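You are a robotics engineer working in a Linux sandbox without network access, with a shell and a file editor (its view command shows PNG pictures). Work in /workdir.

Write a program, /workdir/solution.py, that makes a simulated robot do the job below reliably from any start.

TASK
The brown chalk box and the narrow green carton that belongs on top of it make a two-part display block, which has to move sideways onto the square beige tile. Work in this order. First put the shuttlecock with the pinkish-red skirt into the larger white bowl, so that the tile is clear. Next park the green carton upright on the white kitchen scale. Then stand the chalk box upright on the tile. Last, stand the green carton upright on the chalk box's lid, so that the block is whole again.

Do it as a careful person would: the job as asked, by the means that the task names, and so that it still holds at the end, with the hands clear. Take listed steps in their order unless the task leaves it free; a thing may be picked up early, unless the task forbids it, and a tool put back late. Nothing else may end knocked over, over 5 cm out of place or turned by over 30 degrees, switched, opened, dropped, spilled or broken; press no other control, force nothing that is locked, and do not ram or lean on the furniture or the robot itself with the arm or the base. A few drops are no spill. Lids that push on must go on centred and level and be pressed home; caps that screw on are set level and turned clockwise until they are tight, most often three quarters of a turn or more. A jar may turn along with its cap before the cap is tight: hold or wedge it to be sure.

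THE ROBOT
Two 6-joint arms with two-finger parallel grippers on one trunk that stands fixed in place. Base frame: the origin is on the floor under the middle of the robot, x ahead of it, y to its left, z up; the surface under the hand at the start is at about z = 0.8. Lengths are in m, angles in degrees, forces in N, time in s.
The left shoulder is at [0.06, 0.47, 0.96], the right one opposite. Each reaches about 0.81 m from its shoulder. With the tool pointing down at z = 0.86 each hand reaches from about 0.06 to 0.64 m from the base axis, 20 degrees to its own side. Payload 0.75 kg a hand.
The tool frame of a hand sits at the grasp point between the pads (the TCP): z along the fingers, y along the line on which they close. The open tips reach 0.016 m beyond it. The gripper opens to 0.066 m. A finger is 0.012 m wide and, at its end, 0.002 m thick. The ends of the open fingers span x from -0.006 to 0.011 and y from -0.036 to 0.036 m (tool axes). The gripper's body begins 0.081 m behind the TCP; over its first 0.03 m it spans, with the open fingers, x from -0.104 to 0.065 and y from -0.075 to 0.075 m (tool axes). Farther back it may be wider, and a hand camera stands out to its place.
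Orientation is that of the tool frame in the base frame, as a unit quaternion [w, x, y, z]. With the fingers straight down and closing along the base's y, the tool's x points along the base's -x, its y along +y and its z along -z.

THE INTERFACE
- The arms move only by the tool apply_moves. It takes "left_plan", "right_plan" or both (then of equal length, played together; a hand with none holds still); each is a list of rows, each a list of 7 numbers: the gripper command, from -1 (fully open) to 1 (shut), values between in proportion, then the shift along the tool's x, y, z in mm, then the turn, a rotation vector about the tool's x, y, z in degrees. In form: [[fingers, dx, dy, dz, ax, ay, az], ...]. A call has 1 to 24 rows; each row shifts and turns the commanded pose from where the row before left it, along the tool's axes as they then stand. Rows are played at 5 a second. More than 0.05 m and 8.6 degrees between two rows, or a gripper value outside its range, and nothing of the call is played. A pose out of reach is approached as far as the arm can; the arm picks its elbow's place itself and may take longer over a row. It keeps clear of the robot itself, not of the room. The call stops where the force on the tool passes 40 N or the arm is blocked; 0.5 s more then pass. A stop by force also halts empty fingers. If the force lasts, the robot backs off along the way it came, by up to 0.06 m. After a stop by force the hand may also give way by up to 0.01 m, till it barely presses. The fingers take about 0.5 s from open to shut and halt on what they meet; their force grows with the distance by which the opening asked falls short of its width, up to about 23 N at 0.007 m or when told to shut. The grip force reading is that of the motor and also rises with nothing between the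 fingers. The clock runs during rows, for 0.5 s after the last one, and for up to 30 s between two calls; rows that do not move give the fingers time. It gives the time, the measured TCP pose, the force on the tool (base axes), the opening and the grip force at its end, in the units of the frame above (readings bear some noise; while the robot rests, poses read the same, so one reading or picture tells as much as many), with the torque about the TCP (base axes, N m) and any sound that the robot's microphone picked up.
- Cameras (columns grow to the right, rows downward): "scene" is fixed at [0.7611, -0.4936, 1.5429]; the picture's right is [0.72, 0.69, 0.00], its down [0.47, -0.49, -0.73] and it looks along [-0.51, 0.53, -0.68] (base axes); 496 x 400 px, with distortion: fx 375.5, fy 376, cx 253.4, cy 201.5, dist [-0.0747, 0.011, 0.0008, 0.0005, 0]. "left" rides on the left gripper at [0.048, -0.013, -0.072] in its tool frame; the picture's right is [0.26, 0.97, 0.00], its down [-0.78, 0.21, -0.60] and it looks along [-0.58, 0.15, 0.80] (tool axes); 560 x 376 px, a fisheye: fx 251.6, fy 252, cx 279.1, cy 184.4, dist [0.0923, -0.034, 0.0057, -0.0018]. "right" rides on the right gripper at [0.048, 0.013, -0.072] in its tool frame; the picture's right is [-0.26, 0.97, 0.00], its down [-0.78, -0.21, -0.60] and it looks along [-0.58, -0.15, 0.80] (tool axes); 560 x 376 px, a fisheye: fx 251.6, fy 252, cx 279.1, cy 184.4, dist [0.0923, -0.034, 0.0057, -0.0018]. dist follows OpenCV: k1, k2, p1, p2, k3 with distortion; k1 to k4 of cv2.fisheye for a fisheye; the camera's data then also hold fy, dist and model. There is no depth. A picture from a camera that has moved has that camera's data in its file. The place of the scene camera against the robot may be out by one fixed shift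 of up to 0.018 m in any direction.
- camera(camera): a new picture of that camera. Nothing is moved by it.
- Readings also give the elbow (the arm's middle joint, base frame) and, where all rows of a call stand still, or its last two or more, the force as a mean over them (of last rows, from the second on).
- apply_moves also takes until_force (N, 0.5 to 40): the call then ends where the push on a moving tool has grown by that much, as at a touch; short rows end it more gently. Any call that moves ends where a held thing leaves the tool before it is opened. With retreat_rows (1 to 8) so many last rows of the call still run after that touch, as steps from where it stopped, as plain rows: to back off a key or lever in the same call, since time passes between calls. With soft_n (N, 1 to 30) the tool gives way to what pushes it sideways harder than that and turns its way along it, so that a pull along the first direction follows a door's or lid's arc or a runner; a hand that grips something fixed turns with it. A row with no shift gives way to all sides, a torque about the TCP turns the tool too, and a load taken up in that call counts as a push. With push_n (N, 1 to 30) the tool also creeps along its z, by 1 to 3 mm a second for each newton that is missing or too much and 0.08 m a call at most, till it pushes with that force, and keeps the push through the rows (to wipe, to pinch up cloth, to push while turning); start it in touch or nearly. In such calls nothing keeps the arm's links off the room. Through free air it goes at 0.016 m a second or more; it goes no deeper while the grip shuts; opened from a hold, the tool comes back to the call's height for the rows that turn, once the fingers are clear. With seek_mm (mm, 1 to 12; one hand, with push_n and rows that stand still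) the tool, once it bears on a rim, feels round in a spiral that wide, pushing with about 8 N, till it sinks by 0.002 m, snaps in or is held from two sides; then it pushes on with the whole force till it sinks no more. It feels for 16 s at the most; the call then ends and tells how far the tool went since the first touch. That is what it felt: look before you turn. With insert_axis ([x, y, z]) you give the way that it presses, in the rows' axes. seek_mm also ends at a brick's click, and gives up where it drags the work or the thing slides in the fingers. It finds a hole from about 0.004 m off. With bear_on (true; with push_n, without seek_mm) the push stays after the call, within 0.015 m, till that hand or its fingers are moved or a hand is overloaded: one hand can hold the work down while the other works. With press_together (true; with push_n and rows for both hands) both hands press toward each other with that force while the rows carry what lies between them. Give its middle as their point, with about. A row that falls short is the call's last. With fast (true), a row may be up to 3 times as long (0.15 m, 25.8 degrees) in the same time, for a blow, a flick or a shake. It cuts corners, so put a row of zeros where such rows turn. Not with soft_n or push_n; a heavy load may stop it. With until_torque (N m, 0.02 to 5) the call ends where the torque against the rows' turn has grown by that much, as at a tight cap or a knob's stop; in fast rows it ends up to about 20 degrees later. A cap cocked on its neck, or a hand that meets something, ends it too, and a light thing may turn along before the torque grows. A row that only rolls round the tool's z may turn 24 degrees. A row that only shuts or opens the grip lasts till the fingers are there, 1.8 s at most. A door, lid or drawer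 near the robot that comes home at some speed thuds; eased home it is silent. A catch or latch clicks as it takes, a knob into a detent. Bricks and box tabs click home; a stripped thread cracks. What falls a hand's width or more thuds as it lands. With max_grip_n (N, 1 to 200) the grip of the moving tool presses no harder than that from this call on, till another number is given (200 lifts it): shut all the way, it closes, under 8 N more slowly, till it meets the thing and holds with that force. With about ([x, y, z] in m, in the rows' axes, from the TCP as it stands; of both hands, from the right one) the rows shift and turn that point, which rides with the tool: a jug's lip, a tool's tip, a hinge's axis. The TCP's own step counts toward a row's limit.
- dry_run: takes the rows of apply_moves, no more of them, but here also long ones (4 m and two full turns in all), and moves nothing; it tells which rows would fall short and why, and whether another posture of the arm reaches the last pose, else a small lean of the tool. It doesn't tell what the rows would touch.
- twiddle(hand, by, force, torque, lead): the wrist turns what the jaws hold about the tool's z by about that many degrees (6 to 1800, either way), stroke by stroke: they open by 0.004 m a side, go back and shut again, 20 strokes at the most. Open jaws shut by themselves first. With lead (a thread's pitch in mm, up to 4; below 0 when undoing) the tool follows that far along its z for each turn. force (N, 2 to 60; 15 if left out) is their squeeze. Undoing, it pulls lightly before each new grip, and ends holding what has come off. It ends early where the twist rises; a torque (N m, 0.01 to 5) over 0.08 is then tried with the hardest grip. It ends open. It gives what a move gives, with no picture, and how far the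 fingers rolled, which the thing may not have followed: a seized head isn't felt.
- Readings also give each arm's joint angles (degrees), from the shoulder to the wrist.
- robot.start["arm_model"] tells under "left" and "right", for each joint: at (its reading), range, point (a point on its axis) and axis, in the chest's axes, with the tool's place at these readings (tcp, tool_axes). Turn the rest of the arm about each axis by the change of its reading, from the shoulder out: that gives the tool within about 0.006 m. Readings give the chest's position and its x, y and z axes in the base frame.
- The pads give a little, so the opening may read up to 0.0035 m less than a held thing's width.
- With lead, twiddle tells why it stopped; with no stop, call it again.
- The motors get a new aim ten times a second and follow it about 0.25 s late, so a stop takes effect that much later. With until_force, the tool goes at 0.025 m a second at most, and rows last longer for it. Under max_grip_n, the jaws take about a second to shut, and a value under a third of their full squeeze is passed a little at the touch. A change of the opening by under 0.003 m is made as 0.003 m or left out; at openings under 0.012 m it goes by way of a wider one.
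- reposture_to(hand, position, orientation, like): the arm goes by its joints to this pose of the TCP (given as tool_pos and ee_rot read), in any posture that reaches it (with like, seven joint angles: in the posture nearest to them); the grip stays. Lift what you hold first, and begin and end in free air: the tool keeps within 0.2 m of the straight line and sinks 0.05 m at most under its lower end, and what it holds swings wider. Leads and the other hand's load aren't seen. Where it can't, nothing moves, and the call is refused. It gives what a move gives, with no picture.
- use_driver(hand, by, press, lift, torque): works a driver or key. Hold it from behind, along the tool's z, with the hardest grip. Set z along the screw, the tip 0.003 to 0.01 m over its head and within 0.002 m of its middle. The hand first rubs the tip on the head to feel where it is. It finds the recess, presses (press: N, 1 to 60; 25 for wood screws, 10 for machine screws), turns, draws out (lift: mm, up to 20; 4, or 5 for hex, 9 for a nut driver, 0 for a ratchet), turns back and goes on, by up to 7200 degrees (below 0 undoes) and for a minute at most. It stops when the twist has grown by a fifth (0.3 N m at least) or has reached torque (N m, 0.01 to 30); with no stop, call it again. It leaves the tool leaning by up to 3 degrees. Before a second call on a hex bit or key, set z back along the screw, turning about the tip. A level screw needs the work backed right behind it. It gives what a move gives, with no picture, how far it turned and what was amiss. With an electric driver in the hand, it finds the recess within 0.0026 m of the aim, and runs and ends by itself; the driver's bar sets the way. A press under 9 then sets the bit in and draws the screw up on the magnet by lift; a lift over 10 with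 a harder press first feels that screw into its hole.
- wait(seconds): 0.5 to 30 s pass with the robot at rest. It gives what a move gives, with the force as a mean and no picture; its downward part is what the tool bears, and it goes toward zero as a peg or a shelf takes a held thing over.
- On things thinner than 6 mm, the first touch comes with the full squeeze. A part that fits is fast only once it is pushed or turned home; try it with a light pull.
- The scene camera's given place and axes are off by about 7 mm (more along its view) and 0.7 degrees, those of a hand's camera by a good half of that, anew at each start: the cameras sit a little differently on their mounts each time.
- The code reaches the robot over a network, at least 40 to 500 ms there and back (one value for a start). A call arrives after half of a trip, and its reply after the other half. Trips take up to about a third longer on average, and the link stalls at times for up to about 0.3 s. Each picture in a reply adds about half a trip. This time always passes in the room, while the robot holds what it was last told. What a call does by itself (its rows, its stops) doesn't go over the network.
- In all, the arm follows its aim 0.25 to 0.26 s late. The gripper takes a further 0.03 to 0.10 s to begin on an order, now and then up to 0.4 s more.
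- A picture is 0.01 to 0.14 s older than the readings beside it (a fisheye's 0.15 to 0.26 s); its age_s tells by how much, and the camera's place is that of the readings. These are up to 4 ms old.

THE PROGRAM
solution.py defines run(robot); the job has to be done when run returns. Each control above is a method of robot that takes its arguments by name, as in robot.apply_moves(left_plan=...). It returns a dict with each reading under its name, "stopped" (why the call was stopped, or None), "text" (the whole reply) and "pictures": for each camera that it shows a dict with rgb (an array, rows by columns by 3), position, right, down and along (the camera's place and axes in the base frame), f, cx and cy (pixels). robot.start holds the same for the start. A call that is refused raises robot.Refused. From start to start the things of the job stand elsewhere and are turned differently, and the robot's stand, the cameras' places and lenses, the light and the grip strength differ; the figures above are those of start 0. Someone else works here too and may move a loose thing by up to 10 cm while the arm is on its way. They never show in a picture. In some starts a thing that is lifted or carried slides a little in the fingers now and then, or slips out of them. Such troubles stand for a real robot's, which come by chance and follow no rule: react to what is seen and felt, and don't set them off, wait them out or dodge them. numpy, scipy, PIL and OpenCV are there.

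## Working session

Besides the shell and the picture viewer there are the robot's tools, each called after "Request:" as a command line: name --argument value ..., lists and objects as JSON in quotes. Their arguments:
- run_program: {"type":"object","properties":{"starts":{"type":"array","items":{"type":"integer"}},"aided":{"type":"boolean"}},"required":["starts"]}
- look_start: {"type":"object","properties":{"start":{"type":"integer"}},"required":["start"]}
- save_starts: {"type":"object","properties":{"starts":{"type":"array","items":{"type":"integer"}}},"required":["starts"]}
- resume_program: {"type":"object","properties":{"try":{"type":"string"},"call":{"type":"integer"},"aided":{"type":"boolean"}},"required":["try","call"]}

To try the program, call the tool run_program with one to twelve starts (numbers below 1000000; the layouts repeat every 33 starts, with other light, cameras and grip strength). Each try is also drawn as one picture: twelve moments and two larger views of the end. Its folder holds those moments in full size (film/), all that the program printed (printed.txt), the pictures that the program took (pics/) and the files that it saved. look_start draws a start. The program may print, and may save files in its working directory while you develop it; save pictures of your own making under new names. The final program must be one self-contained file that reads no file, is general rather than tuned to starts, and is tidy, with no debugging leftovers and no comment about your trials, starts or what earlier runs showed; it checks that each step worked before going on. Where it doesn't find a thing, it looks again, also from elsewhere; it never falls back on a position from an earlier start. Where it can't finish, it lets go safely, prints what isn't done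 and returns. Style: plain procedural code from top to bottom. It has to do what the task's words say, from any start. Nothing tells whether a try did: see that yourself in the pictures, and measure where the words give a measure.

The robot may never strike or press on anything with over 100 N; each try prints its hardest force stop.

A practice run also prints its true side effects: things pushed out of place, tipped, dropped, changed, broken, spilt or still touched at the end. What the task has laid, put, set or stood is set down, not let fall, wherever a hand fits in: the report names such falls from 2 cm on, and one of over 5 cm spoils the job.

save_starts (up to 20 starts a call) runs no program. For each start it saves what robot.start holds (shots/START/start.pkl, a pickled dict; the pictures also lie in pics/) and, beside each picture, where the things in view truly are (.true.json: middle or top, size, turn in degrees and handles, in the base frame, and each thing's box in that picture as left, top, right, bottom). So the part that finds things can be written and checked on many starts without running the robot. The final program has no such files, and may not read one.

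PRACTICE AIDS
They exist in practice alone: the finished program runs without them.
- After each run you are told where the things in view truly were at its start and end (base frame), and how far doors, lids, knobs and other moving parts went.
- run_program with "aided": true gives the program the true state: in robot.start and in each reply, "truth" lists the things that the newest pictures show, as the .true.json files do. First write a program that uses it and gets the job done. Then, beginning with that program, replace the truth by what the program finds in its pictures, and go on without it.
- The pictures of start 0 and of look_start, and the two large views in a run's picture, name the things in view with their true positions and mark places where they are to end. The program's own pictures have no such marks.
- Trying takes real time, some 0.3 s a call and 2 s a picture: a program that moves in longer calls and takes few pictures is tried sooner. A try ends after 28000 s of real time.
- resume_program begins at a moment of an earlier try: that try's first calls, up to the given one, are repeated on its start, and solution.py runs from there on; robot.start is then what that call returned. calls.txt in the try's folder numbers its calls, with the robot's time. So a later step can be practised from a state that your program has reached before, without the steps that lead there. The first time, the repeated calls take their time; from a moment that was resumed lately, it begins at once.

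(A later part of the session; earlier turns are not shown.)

View /workdir/mont_043.png

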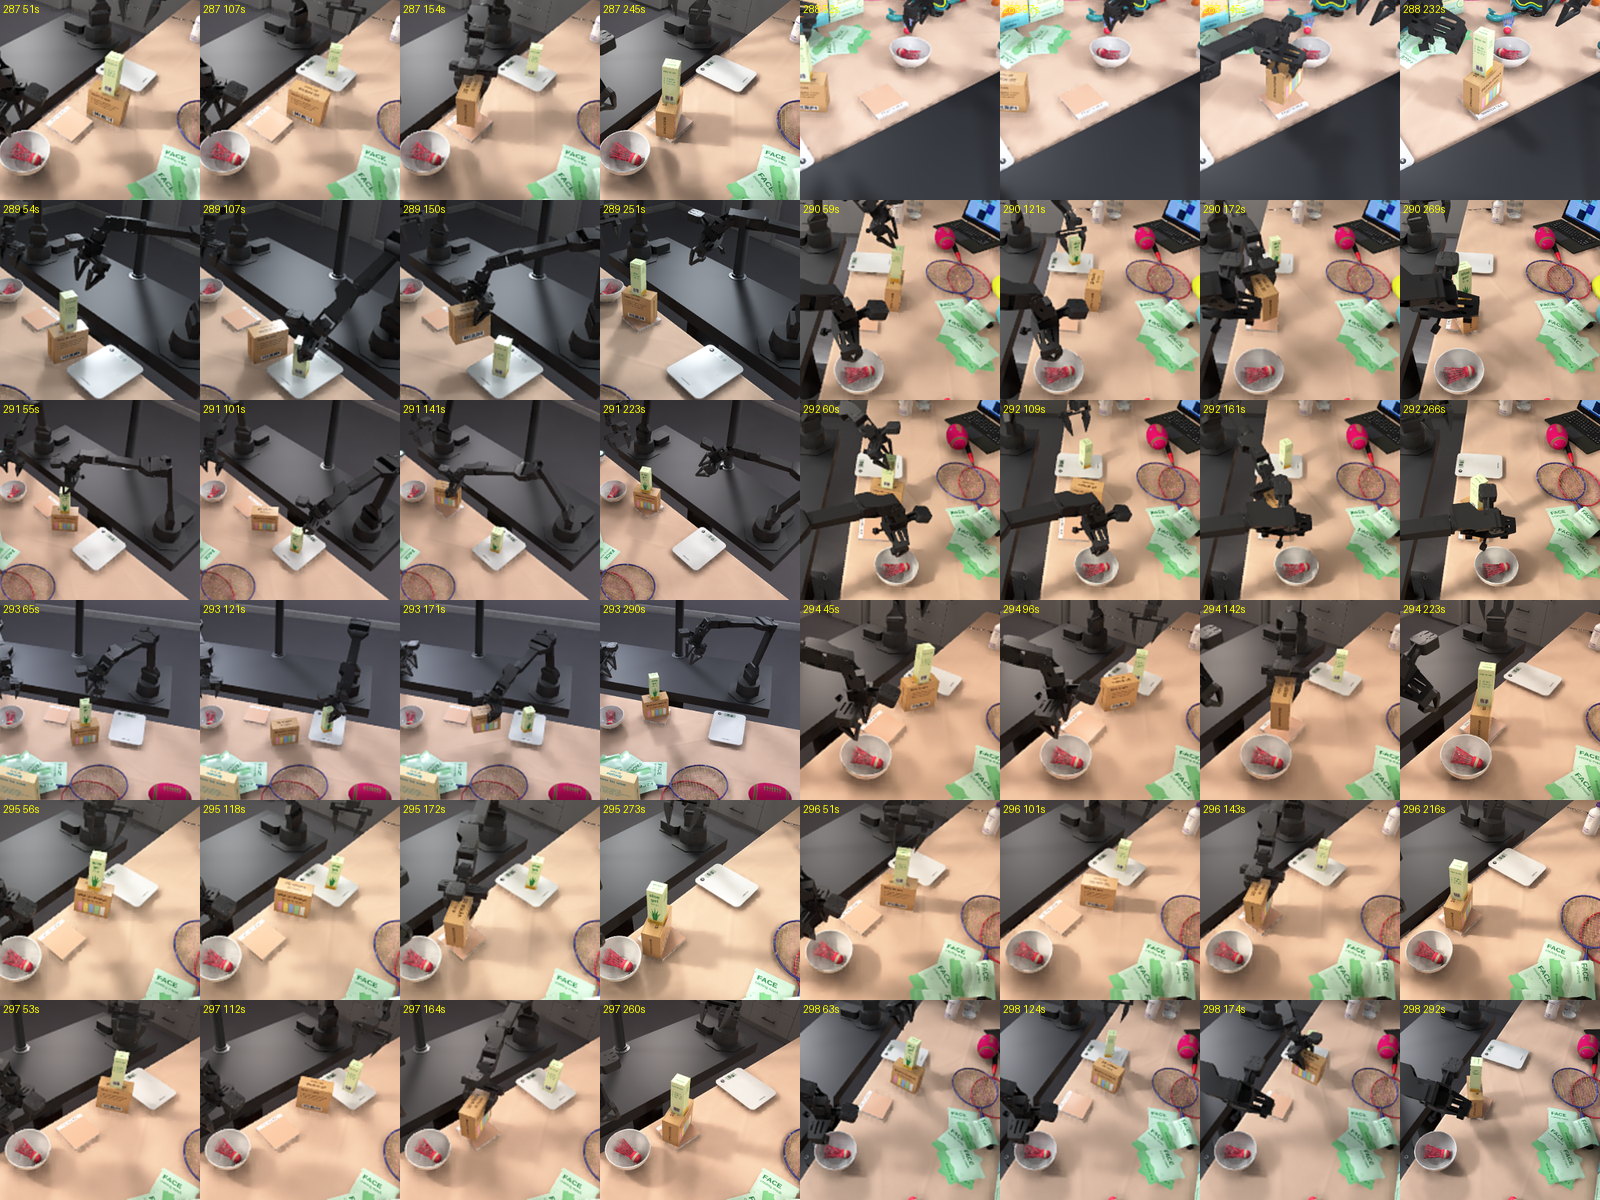

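View /workdir/runs/043_start288/film.png

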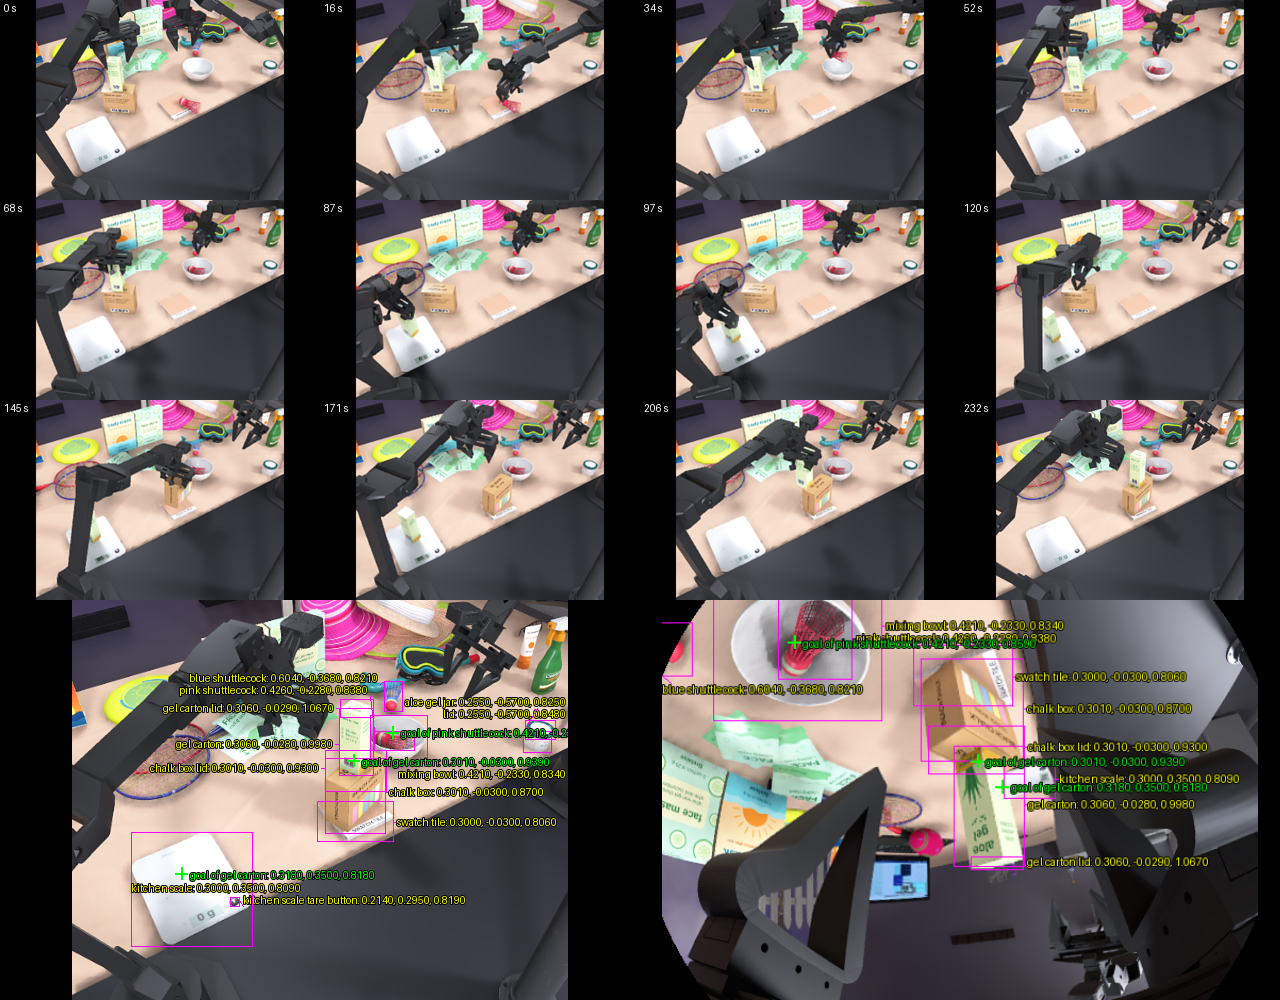

